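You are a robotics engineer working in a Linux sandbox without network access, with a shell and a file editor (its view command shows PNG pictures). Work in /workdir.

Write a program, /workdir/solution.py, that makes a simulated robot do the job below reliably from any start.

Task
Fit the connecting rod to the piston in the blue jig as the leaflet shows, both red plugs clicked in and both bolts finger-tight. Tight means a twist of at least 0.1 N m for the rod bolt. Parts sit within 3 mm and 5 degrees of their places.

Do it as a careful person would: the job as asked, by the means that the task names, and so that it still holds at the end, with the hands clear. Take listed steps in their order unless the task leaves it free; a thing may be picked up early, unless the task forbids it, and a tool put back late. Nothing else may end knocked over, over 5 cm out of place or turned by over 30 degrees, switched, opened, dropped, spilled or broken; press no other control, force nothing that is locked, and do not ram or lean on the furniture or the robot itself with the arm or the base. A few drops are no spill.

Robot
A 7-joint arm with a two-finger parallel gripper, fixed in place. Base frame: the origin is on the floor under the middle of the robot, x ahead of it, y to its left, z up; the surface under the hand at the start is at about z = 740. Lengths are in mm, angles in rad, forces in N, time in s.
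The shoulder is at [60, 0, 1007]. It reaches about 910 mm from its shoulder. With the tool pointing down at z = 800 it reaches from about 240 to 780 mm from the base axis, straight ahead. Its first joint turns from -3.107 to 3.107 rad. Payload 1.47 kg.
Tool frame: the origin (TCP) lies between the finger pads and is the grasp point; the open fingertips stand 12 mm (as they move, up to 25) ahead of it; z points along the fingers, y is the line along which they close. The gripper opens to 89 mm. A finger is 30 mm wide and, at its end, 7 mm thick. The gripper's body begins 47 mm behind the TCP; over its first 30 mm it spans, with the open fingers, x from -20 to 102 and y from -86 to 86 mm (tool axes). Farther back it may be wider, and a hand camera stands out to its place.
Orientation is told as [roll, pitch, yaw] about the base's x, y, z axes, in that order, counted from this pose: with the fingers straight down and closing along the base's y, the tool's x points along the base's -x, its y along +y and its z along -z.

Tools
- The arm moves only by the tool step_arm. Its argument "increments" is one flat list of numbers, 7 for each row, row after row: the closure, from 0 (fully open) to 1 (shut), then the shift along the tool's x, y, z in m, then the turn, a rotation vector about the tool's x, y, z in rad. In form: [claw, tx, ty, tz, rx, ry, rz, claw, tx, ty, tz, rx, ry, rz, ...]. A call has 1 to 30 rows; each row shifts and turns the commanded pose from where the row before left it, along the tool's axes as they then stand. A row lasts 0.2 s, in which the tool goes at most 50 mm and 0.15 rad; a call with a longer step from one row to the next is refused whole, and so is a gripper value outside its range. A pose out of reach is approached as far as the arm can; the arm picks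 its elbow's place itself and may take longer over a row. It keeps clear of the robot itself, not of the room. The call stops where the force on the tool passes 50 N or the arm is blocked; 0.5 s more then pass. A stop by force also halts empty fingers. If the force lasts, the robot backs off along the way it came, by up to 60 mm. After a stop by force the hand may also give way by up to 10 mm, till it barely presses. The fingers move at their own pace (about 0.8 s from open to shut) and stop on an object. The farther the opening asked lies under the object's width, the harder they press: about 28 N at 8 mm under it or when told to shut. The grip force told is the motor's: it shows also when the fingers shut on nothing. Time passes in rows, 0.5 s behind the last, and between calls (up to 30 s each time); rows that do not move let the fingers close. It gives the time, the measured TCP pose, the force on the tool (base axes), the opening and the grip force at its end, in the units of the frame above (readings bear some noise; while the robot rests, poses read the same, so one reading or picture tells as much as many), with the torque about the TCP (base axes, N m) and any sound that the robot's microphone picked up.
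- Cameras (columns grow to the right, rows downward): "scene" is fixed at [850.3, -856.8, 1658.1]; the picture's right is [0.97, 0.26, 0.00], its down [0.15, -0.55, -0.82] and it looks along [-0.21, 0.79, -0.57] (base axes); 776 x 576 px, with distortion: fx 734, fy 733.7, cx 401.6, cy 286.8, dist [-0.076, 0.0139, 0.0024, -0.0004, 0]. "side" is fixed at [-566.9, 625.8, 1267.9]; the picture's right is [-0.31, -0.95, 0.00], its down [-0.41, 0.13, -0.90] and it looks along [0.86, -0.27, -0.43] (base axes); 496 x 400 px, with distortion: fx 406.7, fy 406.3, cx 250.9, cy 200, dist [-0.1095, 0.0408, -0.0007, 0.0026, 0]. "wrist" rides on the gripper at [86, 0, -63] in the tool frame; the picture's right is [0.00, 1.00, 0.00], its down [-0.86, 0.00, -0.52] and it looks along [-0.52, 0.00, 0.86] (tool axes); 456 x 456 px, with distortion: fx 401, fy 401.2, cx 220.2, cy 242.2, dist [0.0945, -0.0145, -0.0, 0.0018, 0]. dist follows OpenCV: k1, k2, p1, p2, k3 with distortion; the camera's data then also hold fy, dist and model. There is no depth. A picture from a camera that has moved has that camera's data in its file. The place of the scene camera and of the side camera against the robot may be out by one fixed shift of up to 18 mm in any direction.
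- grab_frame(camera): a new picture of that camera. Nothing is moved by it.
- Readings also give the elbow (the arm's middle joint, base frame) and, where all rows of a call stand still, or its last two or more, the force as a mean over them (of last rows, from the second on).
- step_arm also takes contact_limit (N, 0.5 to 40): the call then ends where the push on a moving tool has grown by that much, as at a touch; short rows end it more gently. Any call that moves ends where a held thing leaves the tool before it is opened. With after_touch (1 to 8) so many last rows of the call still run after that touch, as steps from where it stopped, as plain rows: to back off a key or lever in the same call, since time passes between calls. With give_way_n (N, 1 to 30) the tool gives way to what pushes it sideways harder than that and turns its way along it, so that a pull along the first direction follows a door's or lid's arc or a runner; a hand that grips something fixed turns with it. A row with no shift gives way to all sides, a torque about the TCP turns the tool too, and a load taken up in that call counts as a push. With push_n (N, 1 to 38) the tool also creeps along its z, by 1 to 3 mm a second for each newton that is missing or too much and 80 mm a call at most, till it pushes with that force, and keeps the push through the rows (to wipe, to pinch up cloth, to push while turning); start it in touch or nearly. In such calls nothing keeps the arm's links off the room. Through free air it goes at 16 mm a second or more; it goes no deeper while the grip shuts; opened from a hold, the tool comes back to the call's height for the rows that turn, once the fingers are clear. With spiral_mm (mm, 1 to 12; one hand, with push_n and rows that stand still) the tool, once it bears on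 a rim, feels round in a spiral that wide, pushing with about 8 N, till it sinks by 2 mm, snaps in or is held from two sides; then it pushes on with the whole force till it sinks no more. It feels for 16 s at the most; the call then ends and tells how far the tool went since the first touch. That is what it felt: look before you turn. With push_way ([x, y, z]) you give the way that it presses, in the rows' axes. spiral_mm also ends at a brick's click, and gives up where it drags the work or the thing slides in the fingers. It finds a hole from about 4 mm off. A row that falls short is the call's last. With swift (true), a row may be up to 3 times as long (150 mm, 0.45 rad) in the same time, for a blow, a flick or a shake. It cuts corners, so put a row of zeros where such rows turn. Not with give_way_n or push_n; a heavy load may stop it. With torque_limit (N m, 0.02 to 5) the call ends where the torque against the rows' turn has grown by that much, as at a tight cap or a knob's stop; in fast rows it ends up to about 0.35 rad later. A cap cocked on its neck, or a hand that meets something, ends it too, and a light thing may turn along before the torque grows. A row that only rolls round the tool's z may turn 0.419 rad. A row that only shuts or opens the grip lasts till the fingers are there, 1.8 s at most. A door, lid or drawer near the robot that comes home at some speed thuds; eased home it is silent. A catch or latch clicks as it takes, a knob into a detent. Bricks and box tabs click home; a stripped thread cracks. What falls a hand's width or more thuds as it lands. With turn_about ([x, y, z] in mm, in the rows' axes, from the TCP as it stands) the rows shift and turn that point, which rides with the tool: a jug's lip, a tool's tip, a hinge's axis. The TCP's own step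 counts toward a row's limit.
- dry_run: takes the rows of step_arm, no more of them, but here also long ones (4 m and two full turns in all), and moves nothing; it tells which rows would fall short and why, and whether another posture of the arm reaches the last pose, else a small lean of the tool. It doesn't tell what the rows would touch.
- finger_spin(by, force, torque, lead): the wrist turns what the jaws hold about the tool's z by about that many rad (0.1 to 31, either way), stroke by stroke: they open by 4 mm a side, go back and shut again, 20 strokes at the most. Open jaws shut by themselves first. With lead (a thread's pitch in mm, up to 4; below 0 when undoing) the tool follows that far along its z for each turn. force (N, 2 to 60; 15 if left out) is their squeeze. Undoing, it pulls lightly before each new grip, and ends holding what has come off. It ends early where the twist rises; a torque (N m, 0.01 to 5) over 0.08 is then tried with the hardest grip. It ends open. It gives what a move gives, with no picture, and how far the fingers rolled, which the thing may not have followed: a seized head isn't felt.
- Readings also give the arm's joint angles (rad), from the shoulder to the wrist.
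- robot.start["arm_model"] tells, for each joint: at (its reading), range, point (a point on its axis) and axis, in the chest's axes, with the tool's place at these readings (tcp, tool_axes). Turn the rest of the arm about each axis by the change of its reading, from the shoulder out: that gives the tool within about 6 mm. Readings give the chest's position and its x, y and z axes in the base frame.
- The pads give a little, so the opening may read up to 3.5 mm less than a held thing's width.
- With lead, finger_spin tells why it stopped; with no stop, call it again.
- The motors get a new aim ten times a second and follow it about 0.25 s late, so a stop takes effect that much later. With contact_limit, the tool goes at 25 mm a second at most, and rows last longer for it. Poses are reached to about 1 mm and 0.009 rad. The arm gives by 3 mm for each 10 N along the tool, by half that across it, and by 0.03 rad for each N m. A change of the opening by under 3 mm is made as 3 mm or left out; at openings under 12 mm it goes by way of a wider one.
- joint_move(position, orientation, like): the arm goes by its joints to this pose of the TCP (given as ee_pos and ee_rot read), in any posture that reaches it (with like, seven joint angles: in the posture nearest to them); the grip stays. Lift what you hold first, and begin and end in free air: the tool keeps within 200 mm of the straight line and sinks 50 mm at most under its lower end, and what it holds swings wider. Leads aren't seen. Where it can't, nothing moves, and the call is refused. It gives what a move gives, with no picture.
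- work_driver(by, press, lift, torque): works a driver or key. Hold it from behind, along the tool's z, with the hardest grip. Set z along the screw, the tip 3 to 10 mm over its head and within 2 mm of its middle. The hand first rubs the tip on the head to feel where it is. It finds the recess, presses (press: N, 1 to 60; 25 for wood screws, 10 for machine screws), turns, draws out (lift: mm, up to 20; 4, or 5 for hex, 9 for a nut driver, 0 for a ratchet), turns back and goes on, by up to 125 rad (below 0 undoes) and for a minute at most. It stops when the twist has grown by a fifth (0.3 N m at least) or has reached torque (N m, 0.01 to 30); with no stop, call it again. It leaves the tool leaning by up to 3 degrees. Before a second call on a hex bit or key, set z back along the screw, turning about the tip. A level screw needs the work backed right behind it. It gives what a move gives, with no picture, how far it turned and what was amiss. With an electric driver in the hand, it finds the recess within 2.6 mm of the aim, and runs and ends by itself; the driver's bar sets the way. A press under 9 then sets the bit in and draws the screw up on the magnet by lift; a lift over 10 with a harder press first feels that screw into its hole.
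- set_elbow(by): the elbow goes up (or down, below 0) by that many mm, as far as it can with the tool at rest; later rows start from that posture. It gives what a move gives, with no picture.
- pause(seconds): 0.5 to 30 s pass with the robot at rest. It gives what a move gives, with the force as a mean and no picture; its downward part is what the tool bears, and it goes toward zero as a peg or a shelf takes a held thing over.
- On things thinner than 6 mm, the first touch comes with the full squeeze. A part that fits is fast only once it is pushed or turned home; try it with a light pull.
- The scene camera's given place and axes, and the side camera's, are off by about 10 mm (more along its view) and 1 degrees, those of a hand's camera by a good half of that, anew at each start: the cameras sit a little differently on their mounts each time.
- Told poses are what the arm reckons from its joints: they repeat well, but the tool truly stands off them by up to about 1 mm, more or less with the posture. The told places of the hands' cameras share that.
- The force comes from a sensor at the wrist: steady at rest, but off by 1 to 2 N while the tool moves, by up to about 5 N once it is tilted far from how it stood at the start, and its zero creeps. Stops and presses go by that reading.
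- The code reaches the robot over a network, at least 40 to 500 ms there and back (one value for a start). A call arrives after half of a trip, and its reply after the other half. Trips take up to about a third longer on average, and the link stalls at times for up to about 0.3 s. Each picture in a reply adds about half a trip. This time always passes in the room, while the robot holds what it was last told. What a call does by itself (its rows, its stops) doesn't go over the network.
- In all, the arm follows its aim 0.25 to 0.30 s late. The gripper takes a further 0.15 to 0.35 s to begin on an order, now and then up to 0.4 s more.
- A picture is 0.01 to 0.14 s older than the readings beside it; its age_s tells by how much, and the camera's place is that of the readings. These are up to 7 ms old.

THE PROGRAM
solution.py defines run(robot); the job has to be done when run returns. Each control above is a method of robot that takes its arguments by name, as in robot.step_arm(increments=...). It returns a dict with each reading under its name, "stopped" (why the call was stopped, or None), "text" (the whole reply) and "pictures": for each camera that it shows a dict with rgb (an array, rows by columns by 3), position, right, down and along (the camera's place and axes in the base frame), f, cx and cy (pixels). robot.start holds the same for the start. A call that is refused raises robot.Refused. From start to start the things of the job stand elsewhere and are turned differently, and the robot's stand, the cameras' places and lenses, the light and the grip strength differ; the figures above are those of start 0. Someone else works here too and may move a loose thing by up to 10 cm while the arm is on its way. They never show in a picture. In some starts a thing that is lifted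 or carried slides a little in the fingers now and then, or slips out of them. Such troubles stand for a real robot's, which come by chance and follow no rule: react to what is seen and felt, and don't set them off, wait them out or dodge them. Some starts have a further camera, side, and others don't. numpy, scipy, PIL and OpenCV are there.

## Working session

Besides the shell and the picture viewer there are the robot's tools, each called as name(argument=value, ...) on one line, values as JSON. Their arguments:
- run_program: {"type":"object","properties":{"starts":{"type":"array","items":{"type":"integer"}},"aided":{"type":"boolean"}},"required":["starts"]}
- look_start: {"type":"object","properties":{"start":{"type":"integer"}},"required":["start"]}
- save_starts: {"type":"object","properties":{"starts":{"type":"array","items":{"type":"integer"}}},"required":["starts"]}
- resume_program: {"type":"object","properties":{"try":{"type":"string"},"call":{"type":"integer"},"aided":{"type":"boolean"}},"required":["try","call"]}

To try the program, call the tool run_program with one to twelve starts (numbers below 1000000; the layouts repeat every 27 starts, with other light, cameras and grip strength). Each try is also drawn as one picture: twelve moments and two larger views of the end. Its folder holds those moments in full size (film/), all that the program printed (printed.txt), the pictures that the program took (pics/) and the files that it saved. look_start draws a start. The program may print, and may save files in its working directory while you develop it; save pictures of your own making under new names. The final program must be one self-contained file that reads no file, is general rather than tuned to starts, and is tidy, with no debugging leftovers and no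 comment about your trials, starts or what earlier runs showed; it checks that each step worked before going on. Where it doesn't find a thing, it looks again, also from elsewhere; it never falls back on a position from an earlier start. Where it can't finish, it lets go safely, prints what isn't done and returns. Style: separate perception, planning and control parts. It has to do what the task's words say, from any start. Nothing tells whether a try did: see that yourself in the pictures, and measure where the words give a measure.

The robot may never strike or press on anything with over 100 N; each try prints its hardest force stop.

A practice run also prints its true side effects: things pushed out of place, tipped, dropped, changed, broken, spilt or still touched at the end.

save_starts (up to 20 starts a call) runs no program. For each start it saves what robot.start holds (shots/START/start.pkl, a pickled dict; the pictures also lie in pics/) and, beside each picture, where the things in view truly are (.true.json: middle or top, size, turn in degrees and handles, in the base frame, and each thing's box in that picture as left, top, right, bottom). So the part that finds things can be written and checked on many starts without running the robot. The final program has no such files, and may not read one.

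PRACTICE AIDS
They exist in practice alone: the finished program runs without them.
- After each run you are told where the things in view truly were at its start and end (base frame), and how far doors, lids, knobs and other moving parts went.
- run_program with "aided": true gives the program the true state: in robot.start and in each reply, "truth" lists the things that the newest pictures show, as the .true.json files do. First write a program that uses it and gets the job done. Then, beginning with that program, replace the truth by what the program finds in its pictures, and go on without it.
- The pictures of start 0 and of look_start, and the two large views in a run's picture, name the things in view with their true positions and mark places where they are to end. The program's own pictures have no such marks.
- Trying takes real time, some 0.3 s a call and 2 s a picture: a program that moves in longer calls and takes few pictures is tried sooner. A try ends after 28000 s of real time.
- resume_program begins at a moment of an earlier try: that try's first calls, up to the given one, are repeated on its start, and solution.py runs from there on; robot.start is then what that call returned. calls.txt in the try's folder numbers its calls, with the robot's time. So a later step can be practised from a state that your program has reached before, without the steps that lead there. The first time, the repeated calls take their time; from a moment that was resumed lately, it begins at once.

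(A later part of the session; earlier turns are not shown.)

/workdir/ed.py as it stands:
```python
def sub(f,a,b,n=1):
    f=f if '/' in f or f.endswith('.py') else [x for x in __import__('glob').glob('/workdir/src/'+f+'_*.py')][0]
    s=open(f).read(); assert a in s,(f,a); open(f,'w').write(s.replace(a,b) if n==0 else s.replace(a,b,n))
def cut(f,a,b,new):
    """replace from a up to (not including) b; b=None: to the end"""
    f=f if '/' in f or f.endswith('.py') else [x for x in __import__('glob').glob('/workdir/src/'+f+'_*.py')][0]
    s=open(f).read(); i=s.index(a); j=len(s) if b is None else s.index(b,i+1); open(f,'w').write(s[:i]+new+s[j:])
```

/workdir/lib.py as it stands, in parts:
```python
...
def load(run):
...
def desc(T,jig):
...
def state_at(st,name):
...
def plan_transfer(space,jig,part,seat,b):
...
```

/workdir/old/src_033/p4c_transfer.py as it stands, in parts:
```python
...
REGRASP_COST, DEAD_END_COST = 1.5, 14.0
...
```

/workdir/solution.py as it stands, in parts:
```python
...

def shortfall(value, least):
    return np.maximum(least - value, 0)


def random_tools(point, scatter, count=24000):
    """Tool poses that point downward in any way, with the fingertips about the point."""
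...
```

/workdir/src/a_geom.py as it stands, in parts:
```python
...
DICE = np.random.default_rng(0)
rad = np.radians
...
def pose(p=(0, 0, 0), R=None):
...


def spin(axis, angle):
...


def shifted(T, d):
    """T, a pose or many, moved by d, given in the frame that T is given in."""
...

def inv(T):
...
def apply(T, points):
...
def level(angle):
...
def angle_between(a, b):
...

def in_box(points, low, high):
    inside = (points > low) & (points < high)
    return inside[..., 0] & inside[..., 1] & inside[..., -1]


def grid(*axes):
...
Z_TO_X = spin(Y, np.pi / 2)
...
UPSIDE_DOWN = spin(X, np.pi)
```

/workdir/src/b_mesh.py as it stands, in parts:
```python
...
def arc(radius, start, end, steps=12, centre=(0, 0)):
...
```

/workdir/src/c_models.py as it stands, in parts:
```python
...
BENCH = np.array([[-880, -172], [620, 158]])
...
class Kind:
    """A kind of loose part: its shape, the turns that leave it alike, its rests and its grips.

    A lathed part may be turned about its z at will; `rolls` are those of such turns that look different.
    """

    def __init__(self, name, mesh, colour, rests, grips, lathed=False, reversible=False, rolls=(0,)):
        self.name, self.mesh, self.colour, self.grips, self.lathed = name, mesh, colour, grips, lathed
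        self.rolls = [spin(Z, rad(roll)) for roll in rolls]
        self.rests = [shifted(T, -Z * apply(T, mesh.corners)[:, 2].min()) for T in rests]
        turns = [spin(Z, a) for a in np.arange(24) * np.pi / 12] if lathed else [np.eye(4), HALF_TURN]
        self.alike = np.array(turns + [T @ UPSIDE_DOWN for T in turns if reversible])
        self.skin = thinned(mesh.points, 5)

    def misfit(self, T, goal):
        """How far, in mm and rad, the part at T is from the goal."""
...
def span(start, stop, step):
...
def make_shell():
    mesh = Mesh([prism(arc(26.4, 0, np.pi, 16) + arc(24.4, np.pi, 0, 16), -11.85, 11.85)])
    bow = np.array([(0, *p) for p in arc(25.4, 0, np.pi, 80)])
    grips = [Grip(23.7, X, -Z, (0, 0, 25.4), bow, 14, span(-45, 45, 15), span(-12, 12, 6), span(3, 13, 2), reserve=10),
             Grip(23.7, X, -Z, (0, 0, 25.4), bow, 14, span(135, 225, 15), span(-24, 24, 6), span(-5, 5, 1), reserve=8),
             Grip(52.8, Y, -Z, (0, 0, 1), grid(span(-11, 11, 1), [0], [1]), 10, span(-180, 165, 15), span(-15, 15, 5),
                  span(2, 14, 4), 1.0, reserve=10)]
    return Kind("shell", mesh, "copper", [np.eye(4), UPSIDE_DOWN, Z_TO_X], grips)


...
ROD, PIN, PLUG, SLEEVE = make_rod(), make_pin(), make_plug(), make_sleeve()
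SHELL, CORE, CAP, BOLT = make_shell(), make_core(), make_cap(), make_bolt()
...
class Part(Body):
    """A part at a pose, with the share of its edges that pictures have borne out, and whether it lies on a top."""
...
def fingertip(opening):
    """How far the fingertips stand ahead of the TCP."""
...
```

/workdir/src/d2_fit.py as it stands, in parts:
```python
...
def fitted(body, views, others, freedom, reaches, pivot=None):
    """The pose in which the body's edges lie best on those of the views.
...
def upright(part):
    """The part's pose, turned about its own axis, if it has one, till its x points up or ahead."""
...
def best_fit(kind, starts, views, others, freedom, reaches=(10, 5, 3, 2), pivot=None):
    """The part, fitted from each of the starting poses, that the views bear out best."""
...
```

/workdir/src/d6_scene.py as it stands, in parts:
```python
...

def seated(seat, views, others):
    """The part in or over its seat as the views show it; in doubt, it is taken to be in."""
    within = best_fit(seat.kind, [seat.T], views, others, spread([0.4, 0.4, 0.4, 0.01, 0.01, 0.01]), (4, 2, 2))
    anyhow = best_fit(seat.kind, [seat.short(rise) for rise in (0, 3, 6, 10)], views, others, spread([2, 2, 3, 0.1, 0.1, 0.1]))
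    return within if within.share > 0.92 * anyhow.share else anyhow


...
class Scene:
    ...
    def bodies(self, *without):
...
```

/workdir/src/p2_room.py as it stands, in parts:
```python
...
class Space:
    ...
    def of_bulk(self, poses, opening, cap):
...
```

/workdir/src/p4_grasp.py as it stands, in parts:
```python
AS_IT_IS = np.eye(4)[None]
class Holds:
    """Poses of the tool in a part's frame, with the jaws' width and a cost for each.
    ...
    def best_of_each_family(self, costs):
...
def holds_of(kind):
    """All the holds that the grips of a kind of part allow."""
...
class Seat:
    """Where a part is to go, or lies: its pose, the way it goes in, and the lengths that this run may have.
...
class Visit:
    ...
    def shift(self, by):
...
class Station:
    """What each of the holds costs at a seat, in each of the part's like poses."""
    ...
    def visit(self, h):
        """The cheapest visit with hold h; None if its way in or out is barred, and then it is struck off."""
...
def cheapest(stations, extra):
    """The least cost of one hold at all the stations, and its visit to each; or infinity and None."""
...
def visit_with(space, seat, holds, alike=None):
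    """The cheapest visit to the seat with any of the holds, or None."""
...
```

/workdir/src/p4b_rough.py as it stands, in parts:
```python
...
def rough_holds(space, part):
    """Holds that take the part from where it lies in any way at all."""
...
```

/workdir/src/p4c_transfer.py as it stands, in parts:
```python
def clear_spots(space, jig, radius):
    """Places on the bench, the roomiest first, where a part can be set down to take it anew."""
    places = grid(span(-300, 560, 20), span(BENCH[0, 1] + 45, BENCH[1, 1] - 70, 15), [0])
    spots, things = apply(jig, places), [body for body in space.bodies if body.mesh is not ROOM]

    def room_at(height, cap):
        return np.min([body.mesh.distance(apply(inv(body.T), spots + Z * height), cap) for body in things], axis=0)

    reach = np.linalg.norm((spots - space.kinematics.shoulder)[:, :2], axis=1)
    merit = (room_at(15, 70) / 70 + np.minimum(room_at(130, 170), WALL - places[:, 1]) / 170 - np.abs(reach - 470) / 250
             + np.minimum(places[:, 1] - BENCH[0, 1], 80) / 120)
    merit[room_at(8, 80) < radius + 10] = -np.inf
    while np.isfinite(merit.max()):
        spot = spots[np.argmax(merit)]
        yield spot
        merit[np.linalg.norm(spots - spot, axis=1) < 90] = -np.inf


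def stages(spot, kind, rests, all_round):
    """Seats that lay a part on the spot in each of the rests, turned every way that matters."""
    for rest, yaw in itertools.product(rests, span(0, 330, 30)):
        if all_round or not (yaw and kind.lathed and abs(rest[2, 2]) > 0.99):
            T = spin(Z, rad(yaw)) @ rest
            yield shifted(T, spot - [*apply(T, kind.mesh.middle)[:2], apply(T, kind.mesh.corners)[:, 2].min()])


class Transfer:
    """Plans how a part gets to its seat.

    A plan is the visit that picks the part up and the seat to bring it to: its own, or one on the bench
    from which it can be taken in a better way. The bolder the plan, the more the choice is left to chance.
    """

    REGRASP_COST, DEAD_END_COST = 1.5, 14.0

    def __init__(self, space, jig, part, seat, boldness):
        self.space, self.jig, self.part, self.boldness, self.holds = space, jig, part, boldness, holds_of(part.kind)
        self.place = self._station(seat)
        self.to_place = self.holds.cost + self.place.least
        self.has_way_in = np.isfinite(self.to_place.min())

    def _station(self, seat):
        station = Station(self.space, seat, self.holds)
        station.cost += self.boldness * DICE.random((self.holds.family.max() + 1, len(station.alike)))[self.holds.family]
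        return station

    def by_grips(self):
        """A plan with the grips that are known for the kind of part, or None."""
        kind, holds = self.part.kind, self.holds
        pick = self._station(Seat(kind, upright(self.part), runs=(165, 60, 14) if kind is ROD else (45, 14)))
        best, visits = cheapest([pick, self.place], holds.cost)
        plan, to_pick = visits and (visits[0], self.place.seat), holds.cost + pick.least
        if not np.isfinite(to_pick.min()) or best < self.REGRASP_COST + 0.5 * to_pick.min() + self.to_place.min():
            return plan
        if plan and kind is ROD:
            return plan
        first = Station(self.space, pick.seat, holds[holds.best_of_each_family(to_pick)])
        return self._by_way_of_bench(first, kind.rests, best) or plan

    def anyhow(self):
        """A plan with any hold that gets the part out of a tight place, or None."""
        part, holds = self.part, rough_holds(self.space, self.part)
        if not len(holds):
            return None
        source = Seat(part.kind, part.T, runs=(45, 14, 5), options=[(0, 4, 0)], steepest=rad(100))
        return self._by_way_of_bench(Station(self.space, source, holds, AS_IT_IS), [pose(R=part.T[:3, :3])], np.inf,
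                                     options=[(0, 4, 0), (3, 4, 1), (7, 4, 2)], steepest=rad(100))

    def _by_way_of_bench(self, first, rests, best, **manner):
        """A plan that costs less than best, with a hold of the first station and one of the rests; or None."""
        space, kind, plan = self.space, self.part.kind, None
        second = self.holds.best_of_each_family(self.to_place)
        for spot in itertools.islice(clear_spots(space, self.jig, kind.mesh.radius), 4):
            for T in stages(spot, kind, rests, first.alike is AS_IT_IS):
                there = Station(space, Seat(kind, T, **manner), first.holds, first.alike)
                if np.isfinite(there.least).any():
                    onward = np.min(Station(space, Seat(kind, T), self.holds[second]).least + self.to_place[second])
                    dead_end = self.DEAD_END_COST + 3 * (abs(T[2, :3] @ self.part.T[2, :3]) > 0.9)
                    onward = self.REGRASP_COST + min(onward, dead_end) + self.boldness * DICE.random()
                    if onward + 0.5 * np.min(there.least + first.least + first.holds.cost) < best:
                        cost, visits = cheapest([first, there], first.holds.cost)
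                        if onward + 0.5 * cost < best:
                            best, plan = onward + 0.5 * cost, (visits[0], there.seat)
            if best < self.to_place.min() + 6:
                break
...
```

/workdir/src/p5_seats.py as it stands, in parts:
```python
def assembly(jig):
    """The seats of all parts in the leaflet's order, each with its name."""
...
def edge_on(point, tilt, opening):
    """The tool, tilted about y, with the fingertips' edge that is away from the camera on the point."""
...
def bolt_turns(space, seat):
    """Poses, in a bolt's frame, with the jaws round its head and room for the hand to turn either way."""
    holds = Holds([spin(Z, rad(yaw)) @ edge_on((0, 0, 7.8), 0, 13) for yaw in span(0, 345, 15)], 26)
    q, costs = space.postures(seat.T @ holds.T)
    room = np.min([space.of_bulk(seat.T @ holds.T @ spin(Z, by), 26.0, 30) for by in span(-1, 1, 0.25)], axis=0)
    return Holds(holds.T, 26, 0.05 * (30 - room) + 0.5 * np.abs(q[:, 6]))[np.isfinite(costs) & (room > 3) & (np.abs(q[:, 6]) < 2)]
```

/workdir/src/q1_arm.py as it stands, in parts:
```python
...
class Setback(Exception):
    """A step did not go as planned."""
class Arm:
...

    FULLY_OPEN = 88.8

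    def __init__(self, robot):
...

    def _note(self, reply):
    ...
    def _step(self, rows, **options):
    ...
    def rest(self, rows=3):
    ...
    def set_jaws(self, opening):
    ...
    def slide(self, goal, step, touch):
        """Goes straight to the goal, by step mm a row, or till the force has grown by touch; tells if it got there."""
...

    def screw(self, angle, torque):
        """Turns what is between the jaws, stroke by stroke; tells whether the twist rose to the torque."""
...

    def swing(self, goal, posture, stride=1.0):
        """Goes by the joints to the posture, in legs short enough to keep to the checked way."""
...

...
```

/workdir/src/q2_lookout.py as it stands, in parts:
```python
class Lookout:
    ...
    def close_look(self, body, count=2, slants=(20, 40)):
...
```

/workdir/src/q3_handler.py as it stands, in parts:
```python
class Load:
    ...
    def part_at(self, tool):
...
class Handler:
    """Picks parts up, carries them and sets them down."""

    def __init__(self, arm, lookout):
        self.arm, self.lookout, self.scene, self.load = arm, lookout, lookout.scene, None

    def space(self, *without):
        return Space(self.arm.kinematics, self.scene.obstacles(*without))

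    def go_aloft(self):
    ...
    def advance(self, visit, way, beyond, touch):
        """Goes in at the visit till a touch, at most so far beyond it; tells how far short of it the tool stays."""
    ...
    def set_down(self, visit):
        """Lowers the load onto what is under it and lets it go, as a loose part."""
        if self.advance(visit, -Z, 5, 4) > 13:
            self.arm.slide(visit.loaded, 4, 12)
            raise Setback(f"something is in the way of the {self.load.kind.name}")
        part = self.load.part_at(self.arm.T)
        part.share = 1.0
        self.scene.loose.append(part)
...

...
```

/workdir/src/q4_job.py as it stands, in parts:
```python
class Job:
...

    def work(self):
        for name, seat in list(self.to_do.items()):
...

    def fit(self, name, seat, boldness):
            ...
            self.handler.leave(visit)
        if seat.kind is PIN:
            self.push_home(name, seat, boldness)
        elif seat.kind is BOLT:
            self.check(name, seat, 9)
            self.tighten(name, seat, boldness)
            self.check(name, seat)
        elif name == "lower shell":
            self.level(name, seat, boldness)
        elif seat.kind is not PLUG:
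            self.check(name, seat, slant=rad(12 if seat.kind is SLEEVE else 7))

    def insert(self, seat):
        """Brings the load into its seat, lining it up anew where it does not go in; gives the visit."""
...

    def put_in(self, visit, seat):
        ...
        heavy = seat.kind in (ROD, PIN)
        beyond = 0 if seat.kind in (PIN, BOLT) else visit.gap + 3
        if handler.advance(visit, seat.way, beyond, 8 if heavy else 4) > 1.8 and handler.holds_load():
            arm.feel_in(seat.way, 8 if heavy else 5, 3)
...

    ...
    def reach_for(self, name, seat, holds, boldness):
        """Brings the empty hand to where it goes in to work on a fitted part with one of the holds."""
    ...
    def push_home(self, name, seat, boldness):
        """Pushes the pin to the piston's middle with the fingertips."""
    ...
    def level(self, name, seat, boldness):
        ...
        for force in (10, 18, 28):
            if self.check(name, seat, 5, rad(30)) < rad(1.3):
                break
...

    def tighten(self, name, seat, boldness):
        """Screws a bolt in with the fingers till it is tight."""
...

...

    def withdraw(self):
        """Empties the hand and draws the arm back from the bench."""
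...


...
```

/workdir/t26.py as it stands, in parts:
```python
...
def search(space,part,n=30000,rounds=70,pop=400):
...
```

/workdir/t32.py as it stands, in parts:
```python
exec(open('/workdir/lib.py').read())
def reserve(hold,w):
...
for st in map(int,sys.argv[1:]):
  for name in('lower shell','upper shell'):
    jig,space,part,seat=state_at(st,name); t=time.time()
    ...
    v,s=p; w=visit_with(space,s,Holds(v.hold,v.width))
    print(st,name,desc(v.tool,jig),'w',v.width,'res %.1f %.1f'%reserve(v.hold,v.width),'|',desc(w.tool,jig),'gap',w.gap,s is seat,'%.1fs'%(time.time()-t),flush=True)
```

```bash
cd /workdir; python - <<'E'
from ed import *
sub('a',"def in_box(","def shortfall(value, least):\n    return np.maximum(least - value, 0)\n\n\ndef in_box(")
# stage drops
sub('c',"""    A lathed part may be turned about its z at will; `rolls` are those of such turns that look different.
""","""    A lathed part may be turned about its z at will; `rolls` are those of such turns that look different.
    `drops` are the heights over the bench at which it may be let go without tumbling.
""")
sub('c',"reversible=False, rolls=(0,)):","reversible=False, rolls=(0,), drops=(0,)):")
sub('c',"""        self.rolls = [spin(Z, rad(roll)) for roll in rolls]
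""","""        self.rolls, self.drops = [spin(Z, rad(roll)) for roll in rolls], drops
""")
sub('c',"[np.eye(4), UPSIDE_DOWN, Z_TO_X], grips)","[np.eye(4), UPSIDE_DOWN, Z_TO_X], grips, drops=(0, 6, 11))")
f='/workdir/src/p4c_transfer.py'
sub(f,"""        return self._by_way_of_bench(first, kind.rests, best) or plan""",
"""        options = [(drop, spread, 0.15 * drop + extra) for drop in kind.drops for spread, extra in ((13, 0), (7, 0.6), (4, 1.2))]
        return self._by_way_of_bench(first, kind.rests, best, options=options) or plan""")
sub(f,"""                    dead_end = self.DEAD_END_COST + 3 * (abs(T[2, :3] @ self.part.T[2, :3]) > 0.9)
""","""                    dead_end = (self.DEAD_END_COST + 2 * (T[2, :3] @ self.part.T[2, :3] > 0.9)
                                + 2 * angle_between(T[2, :3], self.place.seat.T[2, :3]))
""")
sub(f,"REGRASP_COST, DEAD_END_COST = 1.5, 14.0","REGRASP_COST, DEAD_END_COST = 2.0, 14.0")
sub(f,"+ np.minimum(places[:, 1] - BENCH[0, 1], 80) / 120)","+ np.minimum(places[:, 1] - BENCH[0, 1], 100) / 120 + np.minimum(BENCH[1, 0] - places[:, 0], 150) / 200)")
sub('q3',"""        if self.advance(visit, -Z, 5, 4) > 13:""","""        if self.advance(visit, -Z, 0 if visit.gap else 5, 4) > 13:""")
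sub('q3',"""        part = self.load.part_at(self.arm.T)
        part.share = 1.0""","""        part = self.load.part_at(shifted(self.arm.T, -Z * visit.gap))
        part.share = 1.0""")
E
cat > t33.py <<'E'
exec(open('/workdir/lib.py').read())
def reserve(hold,w):
    P=apply(inv(hold),np.array([(x,*p) for p in arc(25.4,0,np.pi,80) for x in ((-11.8,) if w<30 else span(-11,11,2)) if w<30 or p[1]<1.5])); tip=fingertip(w)
    return np.minimum(14.5-abs(P[:,0]),tip-1-P[:,2]).max(), (tip-P[abs(P[:,0])<14.5,2]).max()
for st in map(int,sys.argv[1:]):
  for name,rest in(('upper shell',1),('lower shell',0)):
    jig,space,part,seat=state_at(st,name)
    spot=list(itertools.islice(clear_spots(space,jig,30),2))[1]; part=Part(SHELL,pose(spot)@spin(Z,DICE.uniform(0,6))@SHELL.rests[rest])
    for k in range(5):
        t=time.time(); p=plan_transfer(space,jig,part,seat,0)
        if not p: print(st,name,'none'); break
        v,s=p; w=visit_with(space,s,Holds(v.hold,v.width))
        print(st,name,desc(v.tool,jig),'w',v.width,'res %.1f %.1f'%reserve(v.hold,v.width),'|',desc(w.tool,jig),'gap',w.gap,'SEAT' if s is seat else (apply(inv(jig),s.T[:3,3]).round(),s.T[2,:3].round()),'%.1fs'%(time.time()-t),flush=True)
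        if s is seat: break
        part=Part(SHELL,s.T)
E
export OMP_NUM_THREADS=1 OPENBLAS_NUM_THREADS=1; python t32.py 0 1 3 4 6 8 & python t33.py 6 7 > v/t33.txt; wait; cat v/t33.txt
```

```text
2704
0 lower shell tilt  0 lean   0 cam    7 w 23.7 res 4.5 9.7 | tilt  0 lean  -0 cam   90 gap 11 True 9.7s
0 upper shell tilt 45 lean   0 cam  -94 w 23.7 res 10.2 12.4 | tilt 45 lean   0 cam  -45 gap 0 False 6.4s
1 lower shell tilt 30 lean  -0 cam   84 w 52.8 res 1.5 4.3 | tilt 30 lean  -0 cam   -0 gap 0 False 9.6s
1 upper shell tilt 15 lean  -0 cam   82 w 23.7 res 8.9 9.9 | tilt 15 lean   0 cam   90 gap 14.5 True 1.8s
3 lower shell tilt 30 lean   0 cam  159 w 23.7 res 5.4 9.3 | tilt 30 lean   0 cam   90 gap 11 True 6.7s
3 upper shell tilt  0 lean  -0 cam   85 w 23.7 res 9.0 11.0 | tilt  0 lean   0 cam   90 gap 14.5 True 1.9s
4 lower shell tilt  0 lean   0 cam  -69 w 23.7 res 4.5 9.7 | tilt  0 lean   0 cam   90 gap 11 True 6.6s
4 upper shell tilt  0 lean   0 cam  -68 w 23.7 res 10.0 11.0 | tilt  0 lean   0 cam   90 gap 14.5 True 2.0s
6 lower shell tilt 30 lean  -0 cam   85 w 23.7 res 5.4 9.3 | tilt 30 lean   0 cam   90 gap 11 True 5.5s
6 upper shell tilt 15 lean  -0 cam   84 w 23.7 res 8.9 9.9 | tilt 15 lean   0 cam   90 gap 14.5 True 2.0s
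8 lower shell tilt  0 lean  -0 cam -121 w 23.7 res 4.5 9.7 | tilt  0 lean   0 cam   90 gap 11 True 6.0s
8 upper shell tilt 15 lean   0 cam   75 w 23.7 res 8.8 9.9 | tilt 15 lean   0 cam   90 gap 14.5 True 1.9s
6 upper shell tilt 60 lean   0 cam  -51 w 52.8 res 11.0 12.0 | tilt 30 lean  -0 cam   90 gap 0 (array([400., -35.,  12.]), array([-1.,  0.,  0.])) 31.5s
6 upper shell tilt 15 lean  -0 cam   90 w 52.8 res 11.9 12.9 | tilt 15 lean  -0 cam   90 gap 0 (array([400., -35.,  12.]), array([-1.,  0.,  0.])) 18.2s
6 upper shell tilt 15 lean  -0 cam   90 w 52.8 res 11.9 12.9 | tilt 15 lean  -0 cam   90 gap 0 (array([400., -35.,  12.]), array([-1.,  0.,  0.])) 19.5s
6 upper shell tilt 15 lean  -0 cam   90 w 52.8 res 11.9 12.9 | tilt 15 lean  -0 cam   90 gap 0 (array([400., -35.,  12.]), array([-1.,  0.,  0.])) 16.3s
6 upper shell tilt 15 lean  -0 cam   90 w 52.8 res 11.9 12.9 | tilt 15 lean  -0 cam   90 gap 0 (array([400., -35.,  12.]), array([-1.,  0.,  0.])) 15.8s
6 lower shell tilt  0 lean  -0 cam  121 w 23.7 res 10.0 11.0 | tilt  0 lean  -0 cam  180 gap 0 (array([  40., -127.,    0.]), array([0., 0., 1.])) 15.5s
6 lower shell tilt  0 lean  -0 cam  180 w 23.7 res 10.0 11.0 | tilt  0 lean  -0 cam  180 gap 0 (array([  40., -127.,    0.]), array([0., 0., 1.])) 15.6s
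6 lower shell tilt  0 lean  -0 cam  180 w 23.7 res 10.0 11.0 | tilt  0 lean  -0 cam  180 gap 0 (array([  40., -127.,    0.]), array([0., 0., 1.])) 15.5s
6 lower shell tilt  0 lean  -0 cam  180 w 23.7 res 10.0 11.0 | tilt  0 lean  -0 cam  180 gap 0 (array([  40., -127.,    0.]), array([0., 0., 1.])) 15.2s
6 lower shell tilt  0 lean  -0 cam  180 w 23.7 res 10.0 11.0 | tilt  0 lean  -0 cam  180 gap 0 (array([  40., -127.,    0.]), array([0., 0., 1.])) 15.2s
7 upper shell tilt 60 lean  -0 cam  119 w 52.8 res 11.0 12.0 | tilt 30 lean  -0 cam  -30 gap 0 (array([471.,  31.,  12.]), array([-1.,  0.,  0.])) 24.2s
7 upper shell tilt  0 lean   0 cam  150 w 52.8 res 12.0 13.0 | tilt  0 lean  -0 cam   90 gap 0 (array([460.,  25.,  12.]), array([-1.,  0.,  0.])) 16.9s
7 upper shell tilt  0 lean  -0 cam   90 w 52.8 res 12.0 13.0 | tilt  0 lean  -0 cam   90 gap 0 (array([460.,  25.,  12.]), array([-1.,  0.,  0.])) 15.1s
7 upper shell tilt  0 lean  -0 cam   90 w 52.8 res 12.0 13.0 | tilt  0 lean  -0 cam   90 gap 0 (array([460.,  25.,  12.]), array([-1.,  0.,  0.])) 15.5s
7 upper shell tilt  0 lean  -0 cam   90 w 52.8 res 12.0 13.0 | tilt  0 lean  -0 cam   90 gap 0 (array([460.,  25.,  12.]), array([-1.,  0.,  0.])) 15.4s
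7 lower shell tilt  0 lean   0 cam  155 w 23.7 res 10.0 11.0 | tilt  0 lean   0 cam -180 gap 0 (array([460.,  38.,   0.]), array([0., 0., 1.])) 15.8s
7 lower shell tilt  0 lean   0 cam -180 w 23.7 res 10.0 11.0 | tilt  0 lean   0 cam -180 gap 0 (array([460.,  38.,   0.]), array([0., 0., 1.])) 15.6s
7 lower shell tilt  0 lean   0 cam -180 w 23.7 res 10.0 11.0 | tilt  0 lean   0 cam -180 gap 0 (array([460.,  38.,   0.]), array([0., 0., 1.])) 16.2s
7 lower shell tilt  0 lean   0 cam -180 w 23.7 res 10.0 11.0 | tilt  0 lean   0 cam -180 gap 0 (array([460.,  38.,   0.]), array([0., 0., 1.])) 16.0s
7 lower shell tilt  0 lean   0 cam -180 w 23.7 res 10.0 11.0 | tilt  0 lean   0 cam -180 gap 0 (array([460.,  38.,   0.]), array([0., 0., 1.])) 15.7s
```

```bash
cd /workdir; python - <<'E'
from ed import *
sub('c',"drops=(0, 6, 11))","drops=(0, 12, 16, 20))")
sub('c',"grid(span(-11, 11, 1), [0], [1]), 10,","grid(span(-11, 11, 2), [0], (1, 4)), 10,")
sub('c',"span(2, 14, 4), 1.0, reserve=10)]","(-0.5, 2, 6, 10), 1.0, reserve=10)]")
f='/workdir/src/p4c_transfer.py'
sub(f,"""for drop in kind.drops for spread, extra in ((13, 0), (7, 0.6), (4, 1.2))]""","""for drop in kind.drops for spread, extra in ((13, 0), (5, 1))]""")
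E
export OMP_NUM_THREADS=1 OPENBLAS_NUM_THREADS=1; python t33.py 7 & python t33.py 6 > v/t33.txt; wait; cat v/t33.txt
```

```text
7 upper shell tilt 60 lean   0 cam  129 w 52.8 res 11.0 12.0 | tilt 30 lean  -0 cam  -30 gap 0 (array([471.,  31.,  12.]), array([-1.,  0.,  0.])) 22.8s
7 upper shell tilt 30 lean   0 cam  150 w 52.8 res 9.0 11.5 | tilt 60 lean   0 cam -180 gap 16 (array([460.,  38.,   0.]), array([0., 0., 1.])) 6.1s
7 upper shell tilt  0 lean  -0 cam   90 w 23.7 res 10.0 11.0 | tilt  0 lean  -0 cam   90 gap 14.5 SEAT 1.7s
7 lower shell tilt  0 lean  -0 cam   58 w 23.7 res 10.0 11.0 | tilt  0 lean   0 cam -180 gap 0 (array([460.,  38.,   0.]), array([0., 0., 1.])) 20.4s
7 lower shell tilt  0 lean   0 cam -180 w 23.7 res 10.0 11.0 | tilt  0 lean   0 cam -180 gap 0 (array([460.,  38.,   0.]), array([0., 0., 1.])) 20.6s
7 lower shell tilt  0 lean   0 cam -180 w 23.7 res 10.0 11.0 | tilt  0 lean   0 cam -180 gap 0 (array([460.,  38.,   0.]), array([0., 0., 1.])) 20.1s
7 lower shell tilt  0 lean   0 cam -180 w 23.7 res 10.0 11.0 | tilt  0 lean   0 cam -180 gap 0 (array([460.,  38.,   0.]), array([0., 0., 1.])) 19.7s
7 lower shell tilt  0 lean   0 cam -180 w 23.7 res 10.0 11.0 | tilt  0 lean   0 cam -180 gap 0 (array([460.,  38.,   0.]), array([0., 0., 1.])) 19.9s
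6 upper shell tilt 60 lean   0 cam  -51 w 52.8 res 11.0 12.0 | tilt 30 lean  -0 cam   90 gap 0 (array([400., -35.,  12.]), array([-1.,  0.,  0.])) 24.3s
6 upper shell tilt 15 lean  -0 cam   90 w 52.8 res 11.6 12.9 | tilt 15 lean  -0 cam   90 gap 0 (array([400., -35.,  12.]), array([-1.,  0.,  0.])) 14.6s
6 upper shell tilt 15 lean  -0 cam   90 w 52.8 res 11.6 12.9 | tilt 15 lean  -0 cam   90 gap 0 (array([400., -35.,  12.]), array([-1.,  0.,  0.])) 14.7s
6 upper shell tilt 15 lean  -0 cam   90 w 52.8 res 11.6 12.9 | tilt 15 lean  -0 cam   90 gap 0 (array([400., -35.,  12.]), array([-1.,  0.,  0.])) 14.5s
6 upper shell tilt 15 lean  -0 cam   90 w 52.8 res 11.6 12.9 | tilt 15 lean  -0 cam   90 gap 0 (array([400., -35.,  12.]), array([-1.,  0.,  0.])) 14.3s
6 lower shell tilt  0 lean  -0 cam  143 w 23.7 res 10.0 11.0 | tilt  0 lean   0 cam   -0 gap 0 (array([  40., -127.,    0.]), array([0., 0., 1.])) 19.8s
6 lower shell tilt  0 lean  -0 cam  180 w 23.7 res 10.0 11.0 | tilt  0 lean  -0 cam  180 gap 0 (array([  40., -127.,    0.]), array([0., 0., 1.])) 19.5s
6 lower shell tilt  0 lean  -0 cam  180 w 23.7 res 10.0 11.0 | tilt  0 lean  -0 cam  180 gap 0 (array([  40., -127.,    0.]), array([0., 0., 1.])) 19.6s
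6 lower shell tilt  0 lean  -0 cam  180 w 23.7 res 10.0 11.0 | tilt  0 lean  -0 cam  180 gap 0 (array([  40., -127.,    0.]), array([0., 0., 1.])) 19.4s
6 lower shell tilt  0 lean  -0 cam  180 w 23.7 res 10.0 11.0 | tilt  0 lean  -0 cam  180 gap 0 (array([  40., -127.,    0.]), array([0., 0., 1.])) 19.5s
```

```bash
cd /workdir; cat > slips.py <<'E'
import sys,glob,re
for pat in sys.argv[1:]:
  for f in sorted(glob.glob(f'/workdir/runs/{pat}*/log.txt')):
    o=[];cur=''
    for l in open(f):
        l=l.strip()
        if l.startswith('=='): cur=''.join(w[:2] for w in l.split()[1:3] if w.isalpha())
        if l.startswith('picked'): o.append(cur)
        if 'did not come up' in l: o.append(cur+'!LIFT')
        if l.startswith('!!!') and ('left the tool' in l or 'slipped' in l): o[-1]+='!DROP'
        m=re.match(r'pads (\S+) \[\s*(\S+)\s+(\S+)\s*\] (\S+) deg',l)
        if m and o and float(m[1])>.3 and (max(abs(float(m[2])),abs(float(m[3])))>2.3 or abs(float(m[4]))>3.5): o[-1]+='(%s,%s,%s)'%m.groups()[1:]
    print(f.split('/')[-2],' '.join(o))
E
python slips.py 032 033 034
```

```text
032_start1 ro!DROP
033_start0 ro pi ripl lepl resl(3.1,-3.5,-3.4) resl(-2.,2.3,6.4)(1.,-2.9,-17.7) frsl(1.3,-2.5,-19.3) frsl frsl(2.7,-1.8,1.6) losh losh(-1.2,1.4,15.3) co upsh upsh
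033_start2 ro pi ripl lepl(2.9,-3.8,-4.5) resl(3.8,-2.9,-0.3) frsl(1.1,0.2,6.0) losh losh(0.5,-0.5,-24.8) co upsh ca(1.3,0.7,5.7) rebo(-2.1,1.2,-7.2) rebo frbo frbo(0.6,0.7,-8.4)
033_start4 ro pi ripl lepl resl(2.5,-3.,-3.1) frsl frsl(3.6,-2.2,4.5)(3.8,-3.5,2.8) frsl(3.2,-2.8,3.4) frsl(2.7,-2.2,2.2) frsl losh co(-4.8,7.4,2.6) upsh ca(-2.1,2.5,-1.8) rebo rebo(1.6,1.7,4.9) frbo(1.2,-0.9,4.5) frbo(0.9,-2.5,2.2) frbo frbo
034_start10 ro(-1.1,3.4,-1.0) pi ripl lepl resl resl frsl losh co co!DROP co upsh!DROP upsh upsh upsh upsh!DROP upsh upsh upsh upsh upsh upsh upsh upsh upsh upsh upsh upsh upsh upsh upsh upsh upsh upsh upsh upsh upsh upsh upsh upsh upsh
034_start11 ro pi pi ripl ripl ripl ripl lepl resl
034_start3 ro pi ripl lepl resl frsl losh co co upsh upsh!LIFT
034_start5 ro pi ripl lepl resl frsl frsl losh losh co upsh ca rebo rebo frbo frbo
034_start6 ro pi ripl lepl resl frsl losh losh co(-6.7,5.4,-22.9) upsh!LIFT upsh upsh upsh upsh upsh upsh upsh upsh upsh upsh upsh upsh upsh upsh upsh upsh upsh upsh upsh upsh upsh upsh upsh upsh upsh upsh upsh upsh upsh upsh
034_start7 ro pi ripl lepl resl frsl(0.,-0.2,4.2) losh co(-10.2,4.3,-22.9) upsh!LIFT upsh!LIFT upsh upsh upsh upsh upsh upsh upsh upsh upsh upsh upsh upsh!LIFT upsh!DROP upsh upsh upsh upsh upsh!DROP
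034_start8 ro!LIFT ro pi ripl lepl resl resl!DROP resl frsl frsl losh co upsh ca ca rebo rebo(0.7,-0.7,-4.1)
034_start9 
```

```bash
cd /workdir; python - <<'E'
from ed import *
f='/workdir/src/p4c_transfer.py'
cut(f,"class Transfer:",None,'''class Transfer:
    """Plans how a part gets to its seat.

    A plan is the visit that picks the part up and the seat to bring it to: its own, or one on the bench
    from which it can be taken in a better way. The bolder the plan, the more the choice is left to chance.
    """

    REGRASP_COST, DEAD_END_COST = 2.0, 30.0

    def __init__(self, space, jig, part, seat, boldness):
        self.space, self.part, self.boldness, self.holds = space, part, boldness, holds_of(part.kind)
        self.spots = list(itertools.islice(clear_spots(space, jig, part.mesh.radius), 4))
        self.place = self._station(seat)
        self.to_place = self.holds.cost + self.place.least
        self.has_way_in = np.isfinite(self.to_place.min())
        self.laying = [(drop, spread, 0.15 * drop + extra) for drop in part.kind.drops
                       for spread, extra in ((13, 0), (7, 0.6), (4, 1.2))]

    def _station(self, seat):
        station = Station(self.space, seat, self.holds)
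        station.cost += self.boldness * DICE.random((self.holds.family.max() + 1, len(station.alike)))[self.holds.family]
        return station

    def by_grips(self):
        """A plan with the grips that are known for the kind of part, or None."""
        kind, holds = self.part.kind, self.holds
        pick = self._station(Seat(kind, upright(self.part), runs=(165, 60, 14) if kind is ROD else (45, 14)))
        best, visits = cheapest([pick, self.place], holds.cost)
        plan, to_pick = visits and (visits[0], self.place.seat), holds.cost + pick.least
        if not np.isfinite(to_pick.min()) or best < self.REGRASP_COST + 0.5 * to_pick.min() + self.to_place.min():
            return plan
        if plan and kind is ROD:
            return plan
        first = Station(self.space, pick.seat, holds[holds.best_of_each_family(to_pick)])
        cost, staged = self._by_way_of_bench(first, kind.rests, best, self._few(self.to_place), options=self.laying)
        if cost > self.DEAD_END_COST and not kind.lathed:
            first = Station(self.space, pick.seat, holds[np.isfinite(to_pick)])
            staged = self._by_way_of_bench(first, kind.rests, cost, self._in_two_steps(), options=self.laying)[1] or staged
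        return staged or plan

    def anyhow(self):
        """A plan with any hold that gets the part out of a tight place, or None."""
        part, holds = self.part, rough_holds(self.space, self.part)
        if not len(holds):
            return None
        source = Seat(part.kind, part.T, runs=(45, 14, 5), options=[(0, 4, 0)], steepest=rad(100))
        return self._by_way_of_bench(Station(self.space, source, holds, AS_IT_IS), [pose(R=part.T[:3, :3])], np.inf,
                                     self._few(self.to_place), options=[(0, 4, 0), (3, 4, 1), (7, 4, 2)],
                                     steepest=rad(100))[1]

    def _few(self, costs):
        """The best hold of each family, at these costs."""
        return Holds(self.holds.T, self.holds.width, costs)[self.holds.best_of_each_family(costs)]

    def _from_stage(self, T, holds):
        """The least cost of taking the part from where it is laid at T, and on to its seat, with one of the holds."""
        return self.REGRASP_COST + np.min(Station(self.space, Seat(self.part.kind, T), holds).least + holds.cost)

    def _in_two_steps(self):
        """The holds, with their costs, that bring the part to its seat at once or by way of the bench."""
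        kind, holds, costs, direct = self.part.kind, self.holds, self.to_place, self._few(self.to_place)
        for T in stages(self.spots[0], kind, kind.rests, False):
            onward = self._from_stage(T, direct)
            if np.isfinite(onward):
                laid = Station(self.space, Seat(kind, T, options=self.laying), holds).least
                costs = np.minimum(costs, onward + 0.5 * (holds.cost + laid))
        return Holds(holds.T, holds.width, costs)[np.isfinite(costs)]

    def _by_way_of_bench(self, first, rests, best, second, **manner):
        """The cost and the plan with a hold of the first station, a rest and a second hold; or best and None."""
        space, kind, plan = self.space, self.part.kind, None
        for spot in self.spots:
            for T in stages(spot, kind, rests, first.alike is AS_IT_IS):
                there = Station(space, Seat(kind, T, **manner), first.holds, first.alike)
                if np.isfinite(there.least).any():
                    dead_end = self.DEAD_END_COST + 3 * (abs(T[2, :3] @ self.part.T[2, :3]) > 0.9)
                    onward = min(self._from_stage(T, second), dead_end) + self.boldness * DICE.random()
                    if onward + 0.5 * np.min(there.least + first.least + first.holds.cost) < best:
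                        cost, visits = cheapest([first, there], first.holds.cost)
                        if onward + 0.5 * cost < best:
                            best, plan = onward + 0.5 * cost, (visits[0], there.seat)
            if best < second.cost.min() + 7 or len(second) > 400 and best < self.DEAD_END_COST:
                break
        return best, plan
''')
sub(f,"""    for rest, yaw in itertools.product(rests, span(0, 330, 30)):
        if all_round or not (yaw and kind.lathed and abs(rest[2, 2]) > 0.99):
""","""    for rest, yaw in itertools.product(rests, span(0, 330, 30)):
        if all_round or abs(rest[2, 2]) < 0.99 or yaw < (1 if kind.lathed else 180):
""")
sub('c',"drops=(0, 12, 16, 20))","drops=(0, 14, 19))")
E
sed -i "s/for name,rest in.*/for name,rest in(('upper shell',1),('lower shell',2)):/" t33.py
export OMP_NUM_THREADS=1 OPENBLAS_NUM_THREADS=1; python t33.py 7 2 & python t33.py 6 10 > v/t33.txt; wait; cat v/t33.txt
```

```text
7 upper shell tilt 60 lean   0 cam  129 w 52.8 res 11.0 12.0 | tilt 30 lean  -0 cam  -30 gap 0 (array([471.,  31.,  12.]), array([-1.,  0.,  0.])) 26.7s
7 upper shell tilt 30 lean   0 cam  150 w 52.8 res 8.0 9.0 | tilt 60 lean   0 cam -180 gap 14 (array([460.,  38.,   0.]), array([0., 0., 1.])) 4.9s
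7 upper shell tilt  0 lean  -0 cam   90 w 23.7 res 10.0 11.0 | tilt  0 lean  -0 cam   90 gap 14.5 SEAT 1.7s
7 lower shell tilt 30 lean   0 cam -178 w 52.8 res 11.0 12.0 | tilt 60 lean  -0 cam  120 gap 0 (array([460.,  38.,  26.]), array([ 0.,  0., -1.])) 7.9s
7 lower shell tilt  0 lean  -0 cam   30 w 23.7 res 4.5 9.7 | tilt  0 lean  -0 cam   90 gap 11 SEAT 4.9s
2 upper shell tilt 30 lean  -0 cam -156 w 52.8 res 11.4 12.4 | tilt 60 lean  -0 cam  120 gap 0 (array([387., -78.,  12.]), array([-1.,  0.,  0.])) 22.3s
2 upper shell tilt 30 lean  -0 cam  120 w 52.8 res 8.0 9.0 | tilt 60 lean  -0 cam  120 gap 14 (array([380., -67.,   0.]), array([0., 0., 1.])) 4.4s
2 upper shell tilt  0 lean   0 cam   30 w 23.7 res 10.0 11.0 | tilt  0 lean   0 cam   90 gap 14.5 SEAT 1.6s
2 lower shell tilt 45 lean  -0 cam  172 w 52.8 res 8.8 9.8 | tilt 45 lean   0 cam  -30 gap 0 (array([ -69., -134.,   12.]), array([-1.,  0.,  0.])) 22.3s
2 lower shell tilt 45 lean   0 cam  -30 w 52.8 res 12.3 14.5 | tilt 45 lean   0 cam  -30 gap 0 (array([380., -22.,  26.]), array([ 0.,  0., -1.])) 7.2s
2 lower shell tilt  0 lean  -0 cam   60 w 23.7 res 4.5 9.7 | tilt  0 lean   0 cam   90 gap 11 SEAT 4.4s
6 upper shell tilt 30 lean   0 cam  -51 w 52.8 res 11.4 12.4 | tilt 60 lean  -0 cam   60 gap 0 (array([  33., -138.,   12.]), array([-1.,  0.,  0.])) 32.0s
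6 upper shell tilt 30 lean  -0 cam   60 w 52.8 res 8.0 9.0 | tilt 60 lean  -0 cam   60 gap 19 (array([  40., -127.,    0.]), array([0., 0., 1.])) 9.1s
6 upper shell tilt  0 lean   0 cam  -30 w 23.7 res 10.0 11.0 | tilt  0 lean   0 cam   90 gap 14.5 SEAT 1.6s
6 lower shell tilt 60 lean  -0 cam  121 w 52.8 res 11.4 12.4 | tilt 30 lean   0 cam  -30 gap 0 (array([  40., -127.,   26.]), array([ 0.,  0., -1.])) 8.6s
6 lower shell tilt  0 lean  -0 cam   60 w 23.7 res 4.5 9.7 | tilt  0 lean   0 cam   90 gap 11 SEAT 4.6s
10 upper shell tilt 30 lean   0 cam   23 w 52.8 res 11.4 12.4 | tilt 60 lean  -0 cam  135 gap 0 (array([489.,  -1.,  12.]), array([-1.,  0.,  0.])) 24.9s
10 upper shell tilt 30 lean  -0 cam  136 w 52.8 res 8.0 9.0 | tilt 60 lean  -0 cam  105 gap 14 (array([480.,   8.,   0.]), array([0., 0., 1.])) 4.5s
10 upper shell tilt  0 lean   0 cam   16 w 23.7 res 10.0 11.0 | tilt  0 lean   0 cam   90 gap 14.5 SEAT 1.7s
10 lower shell tilt  0 lean   0 cam  -98 w 52.8 res 14.5 17.0 | tilt  0 lean   0 cam  -14 gap 0 (array([467.,  11.,  12.]), array([-1.,  0.,  0.])) 22.5s
10 lower shell tilt 30 lean  -0 cam  166 w 52.8 res 11.0 12.0 | tilt 60 lean  -0 cam  105 gap 0 (array([480.,   8.,  26.]), array([ 0.,  0., -1.])) 7.7s
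10 lower shell tilt  0 lean   0 cam   16 w 23.7 res 4.5 9.7 | tilt  0 lean   0 cam   90 gap 11 SEAT 5.0s
```

```bash
cd /workdir; python - <<'E'
from ed import *
sub('q1',"    FULLY_OPEN = 88.8\n","    FULLY_OPEN, SWEEP = 88.8, 2.1\n")
cut('q1',"    def screw(self","    def swing(",'''    def roll_to(self, reading, step, **options):
        """Rolls the tool about its z till the last joint has that reading."""
        angle = reading - self.q[6]
        count = max(1, math.ceil(abs(angle) / step))
        self._step([[0, 0, 0, 0, 0, angle / count]] * count, **options)
        self.aim = self.T

    def screw(self, width, torque, strokes):
        """Runs a head of that width down by long rolls of the wrist; tells whether the twist rose to the torque."""
        opening, reading, tight = self.asked, self.q[6], False
        for _ in range(strokes):
            self.roll_to(-self.SWEEP, 0.41)
            self.set_jaws(width - 2)
            self.roll_to(self.SWEEP, 0.25, torque_limit=0.5 * torque)
            bears = self.stopped
            self.set_jaws(opening)
            if bears:
                self.roll_to(0, 0.41)
                self._note(self.robot.finger_spin(by=2, force=15, lead=0.05, torque=torque))
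                tight = "torque asked for" in (self.stopped or "")
                self.set_jaws(opening)
                if tight:
                    break
        self.roll_to(reading, 0.41)
        return tight

''')
f='/workdir/src/p4_grasp.py'
sub('p5','''    room = np.min([space.of_bulk(seat.T @ holds.T @ spin(Z, by), 26.0, 30) for by in span(-1, 1, 0.25)], axis=0)
    return Holds(holds.T, 26, 0.05 * (30 - room) + 0.5 * np.abs(q[:, 6]))[np.isfinite(costs) & (room > 3) & (np.abs(q[:, 6]) < 2)]
''','''    return Holds(holds.T, 24, 0.5 * np.abs(q[:, 6]))[np.isfinite(costs)]


def core_clamps():
    """Poses, in the core's frame, with the jaws round both its flanges."""
    return Holds([inv(Z_TO_X) @ spin(Z, rad(yaw)) @ edge_on((0, 0, 10), 0, 32) for yaw in (90, -90)], 44)
''')
sub('p5',"with the jaws round its head and room for the hand to turn either way.","with the jaws round its head, the best with the wrist's roll in mid range.")
sub('p5',"for yaw in span(0, 345, 15)], 26)","for yaw in span(0, 345, 15)], 24)")
cut('q4',"    def __init__(self, arm, lookout):","    def work(",'''    def __init__(self, arm, lookout):
        self.arm, self.lookout, self.scene, self.handler = arm, lookout, lookout.scene, Handler(arm, lookout)
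        self.seats = assembly(self.scene.jig)
        self.to_do = dict(self.seats)

''')
cut('q4',"        if seat.kind is PIN:\n            self.push_home","    def insert(",'''        if seat.kind is PIN:
            self.push_home(name, seat, boldness)
        elif seat.kind is BOLT:
            self.tighten(name, seat, boldness)
        elif name == "lower shell":
            self.level(name, seat, boldness)
        elif seat.kind is not PLUG:
            self.check(name, seat, 4.5 if seat.kind is SHELL else 2.6, rad(12 if seat.kind is SLEEVE else 7))
        if seat.kind in (CORE, CAP):
            self.centre_core(boldness)

''')
sub('q4',"        beyond = 0 if seat.kind in (PIN, BOLT) else visit.gap + 3\n","        beyond = 0 if seat.kind in (PIN, BOLT) or seat is self.seats[\"upper shell\"] else visit.gap + 3\n")
sub('q4',"            if self.check(name, seat, 5, rad(30)) < rad(1.3):","            if self.check(name, seat, 5, rad(30))[1] < rad(1.3 if force < 15 else 2.2):")
cut('q4',"    def tighten(","    def withdraw(",'''    def centre_core(self, boldness):
        """Draws the core, and with it the shells, to the rod's middle by shutting the jaws on it, if it stands off."""
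        arm, core, seat = self.arm, self.scene.fitted["core"], self.seats["core"]
        found = seated(seat, self.lookout.close_look(core, 2, (40, 60)), self.scene.bodies(core), 1.5)
        if found.share > 0.22 and abs((found.middle - core.middle) @ self.scene.jig[:3, 0]) > 1:
            visit = self.reach_for("core", Seat(CORE, seat.T, -Z, [40], [(0, 0, 0)]), core_clamps(), boldness)
            if self.handler.advance(visit, -Z, 0, 5) < 2:
                arm.set_jaws(29)
                arm.set_jaws(visit.width)
            arm.slide(visit.loaded, 4, 10)

    def tighten(self, name, seat, boldness):
        """Screws a bolt in with the fingers till it is tight; one that has sunk past its thread is lifted into it."""
        arm, sunk = self.arm, self.check(name, seat, 9)[0] < 3.5
        visit = self.reach_for(name, Seat(BOLT, seat.T, -Z, [35], [(0, 0, 0)]), bolt_turns(self.handler.space(), seat), boldness)
        if self.handler.advance(visit, -Z, 0, 5) > 2:
            arm.slide(visit.loaded, 4, 10)
            raise Setback("the fingers do not get round its head")
        if sunk:
            arm.set_jaws(0)
            arm.shift(12 * Z, 1, 5)
            arm.set_jaws(visit.width)
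            arm.slide(visit.tool, 2, 5)
        tight = arm.screw(13, self.TIGHT, 11)
        arm.shift(35 * Z, 4, 10)
        if not tight:
            raise Setback("it does not get tight")
        self.check(name, seat)

    def check(self, name, seat, slack=2.6, slant=rad(7)):
        """Looks whether a part sits in its seat, and tells how far it is off; if not, it counts as loose again."""
        scene, part, views = self.scene, self.scene.fitted[name], []
        for slants in ((40, 60), (20, 50)):
            views += self.lookout.close_look(part, 2, slants)
            found = seated(seat, views, scene.bodies(part))
            distance, angle = seat.kind.misfit(found.T, seat.T)
            if found.share > 0.22 and distance < slack and angle < slant:
                part.T = found.T if distance > 2.6 else seat.T
                return distance, angle
        del scene.fitted[name]
        if found.share > 0.3:
            scene.loose.append(found)
            raise Setback(f"it sits {distance:.1f} mm and {math.degrees(angle):.0f} degrees off")
        self.lookout.search(seat.kind, part.middle)
        raise Setback("it is not in its place")

''')
sub('d6','''def seated(seat, views, others):
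    """The part in or over its seat as the views show it; in doubt, it is taken to be in."""
    within = best_fit(seat.kind, [seat.T], views, others, spread([0.4, 0.4, 0.4, 0.01, 0.01, 0.01]), (4, 2, 2))''','''def seated(seat, views, others, play=0.4):
    """The part in or over its seat as the views show it; in doubt, it is taken to be in."""
    within = best_fit(seat.kind, [seat.T], views, others, spread([play, play, 0.4, 0.01, 0.01, 0.01]), (4, 2, 2))''')
E
cat src/d2_fit.py | sed -n 1,112p; grep -n "def measured" -A22 src/d5_parts.py
```

```text
def outlines_of(body, views, others):
    return [Outline(view, body, [*others, *view.fingers]) for view in views]


def drift(T, origin, pivot):
    """The shift of pivot, a point of the body, and the turn that lead from origin to T."""
    return np.concatenate([apply(T, pivot) - apply(origin, pivot), rotvec(T[:3, :3] @ origin[:3, :3].T)])


def stepped(T, step, pivot):
    R = turn(step[3:]) @ T[:3, :3]
    return pose(apply(T, pivot) + step[:3] - R @ pivot, R)


def spread(sigmas, axes=np.eye(3)):
    """The covariance of a pose that may be shifted along and turned about the axes by about that much."""
    both = np.kron(np.eye(2), axes)
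    return both @ np.diag(np.square(sigmas)) @ both.T


def fitted(body, views, others, freedom, reaches, pivot=None):
    """The pose in which the body's edges lie best on those of the views.

    freedom is the covariance of the given pose, taken at the pivot, a point in the body's frame.
    """
    T, stiffness = body.T, np.linalg.inv(freedom)
    pivot = body.mesh.middle if pivot is None else pivot
    for reach in reaches:
        outlines = outlines_of(Body(body.mesh, T), views, others)
        rows = [(o.jacobian(apply(T, pivot)), *o.search(reach), o.weights) for o in outlines]
        step, _ = settle(*map(np.concatenate, zip(*rows)), stiffness, stiffness @ drift(T, body.T, pivot), reach)
        T = stepped(T, step, pivot)
    return T


def evidence(body, views, others, tolerance=1.2):
    """The share of the body's edges that the views bear out, and the length of those that they should show."""
    borne, length = 0.0, 0.0
    for outline in outlines_of(body, views, others):
        offsets, strengths = outline.search(tolerance + 0.5)
        if len(offsets):
            borne += outline.weights @ (strengths * np.exp(-0.5 * (offsets / tolerance) ** 2)).max(1)
            length += outline.weights.sum()
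    return borne / max(length, 1.0), length


def calibrated(mount, jig, views, reaches):
    """The correction to the wrist camera's place and the jig's pose that best explain the views."""
    stiffness = np.diag(1 / np.square([30, 30, 3, 0.002, 0.002, 0.2, 6, 6, 12, 0.012, 0.012, 0.012]))
    expected = jig
    for reach in reaches:
        rows = []
        for view in views:
            view.T = view.told @ mount
            outline = Outline(view, Body(JIG, jig), [Body(PISTON, jig), *view.fingers])
            of_camera = outline.jacobian(view.position) @ np.kron(np.eye(2), view.T[:3, :3])
            rows.append((np.column_stack([outline.jacobian(jig[:3, 3]), -of_camera]),
                         *outline.search(reach), outline.weights))
        so_far = np.concatenate([drift(jig, expected, np.zeros(3)), drift(mount, np.eye(4), np.zeros(3))])
        step, _ = settle(*map(np.concatenate, zip(*rows)), stiffness, stiffness @ so_far, reach)
        jig, mount = stepped(jig, step[:6], np.zeros(3)), mount @ twist(step[6:])
    for view in views:
        view.T = view.told @ mount
    return mount, jig


def upright(part):
    """The part's pose, turned about its own axis, if it has one, till its x points up or ahead."""
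    if not part.kind.lathed:
        return part.T
    axis = part.T[:3, 2]
    return pose(part.T[:3, 3], frame_from(axis, np.cross(axis, Z) if abs(axis[2]) < 0.9 else Y))


def best_fit(kind, starts, views, others, freedom, reaches=(10, 5, 3, 2), pivot=None):
    """The part, fitted from each of the starting poses, that the views bear out best."""
    parts = []
    for start, roll in itertools.product(starts, kind.rolls):
        own = freedom
        if kind.lathed:
            along = np.outer(*[np.concatenate([np.zeros(3), start[:3, 2]])] * 2)
            own = (np.eye(6) - along) @ freedom @ (np.eye(6) - along) + along * (0.1 if len(kind.rolls) > 1 else 1e-8)
        part = Part(kind, fitted(Part(kind, start @ roll), views, others, own, reaches, pivot))
        part.share, part.length = evidence(part, views, others)
        if kind.lathed:
            part.T = pose(part.T[:3, 3], frame_from(part.T[:3, 2], start[:3, 1]))
        parts.append(part)
    return max(parts, key=lambda part: part.share)


LOOSE = spread([5, 5, 3, 0.12, 0.12, 0.12])
ON_TOP = spread([5, 5, 0.05, 3e-4, 3e-4, 0.1])


def laid_down(part, bench, slant, slack):
    """The part's pose when set exactly on the bench or on a board, or None if it does not nearly lie so."""
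    kind, T = part.kind, upright(part)
    up = min(((rest @ S)[2, :3] for rest in kind.rests for S in kind.alike), key=lambda up: angle_between(up, T[2, :3]))
    rested = stepped(part.T, np.concatenate([np.zeros(3), np.cross(T[:3, :3] @ up, Z)]), kind.mesh.middle)
    above = min(apply(rested, kind.mesh.corners)[:, 2].min() - bench - np.array([0, BOARD_TOP]), key=abs)
    return shifted(rested, -Z * above) if angle_between(up, T[2, :3]) < slant and abs(above) < slack else None


def measured(part, views, others, bench, reaches=(8, 5, 3, 2)):
    """The part as the views show it: lying on a top, unless they clearly speak against that."""
    free = best_fit(part.kind, [part.T], views, others, LOOSE, reaches)
    starts = [T for T in (laid_down(start, bench, rad(20), 4.5) for start in (free, part)) if T is not None]
    if not starts:
        return free
    lying = best_fit(part.kind, starts, views, others, ON_TOP, (5, 3, 2))
    lying.lying = True
    return lying if lying.share > 0.86 * free.share - 0.04 * (part.kind is SLEEVE) else free
```

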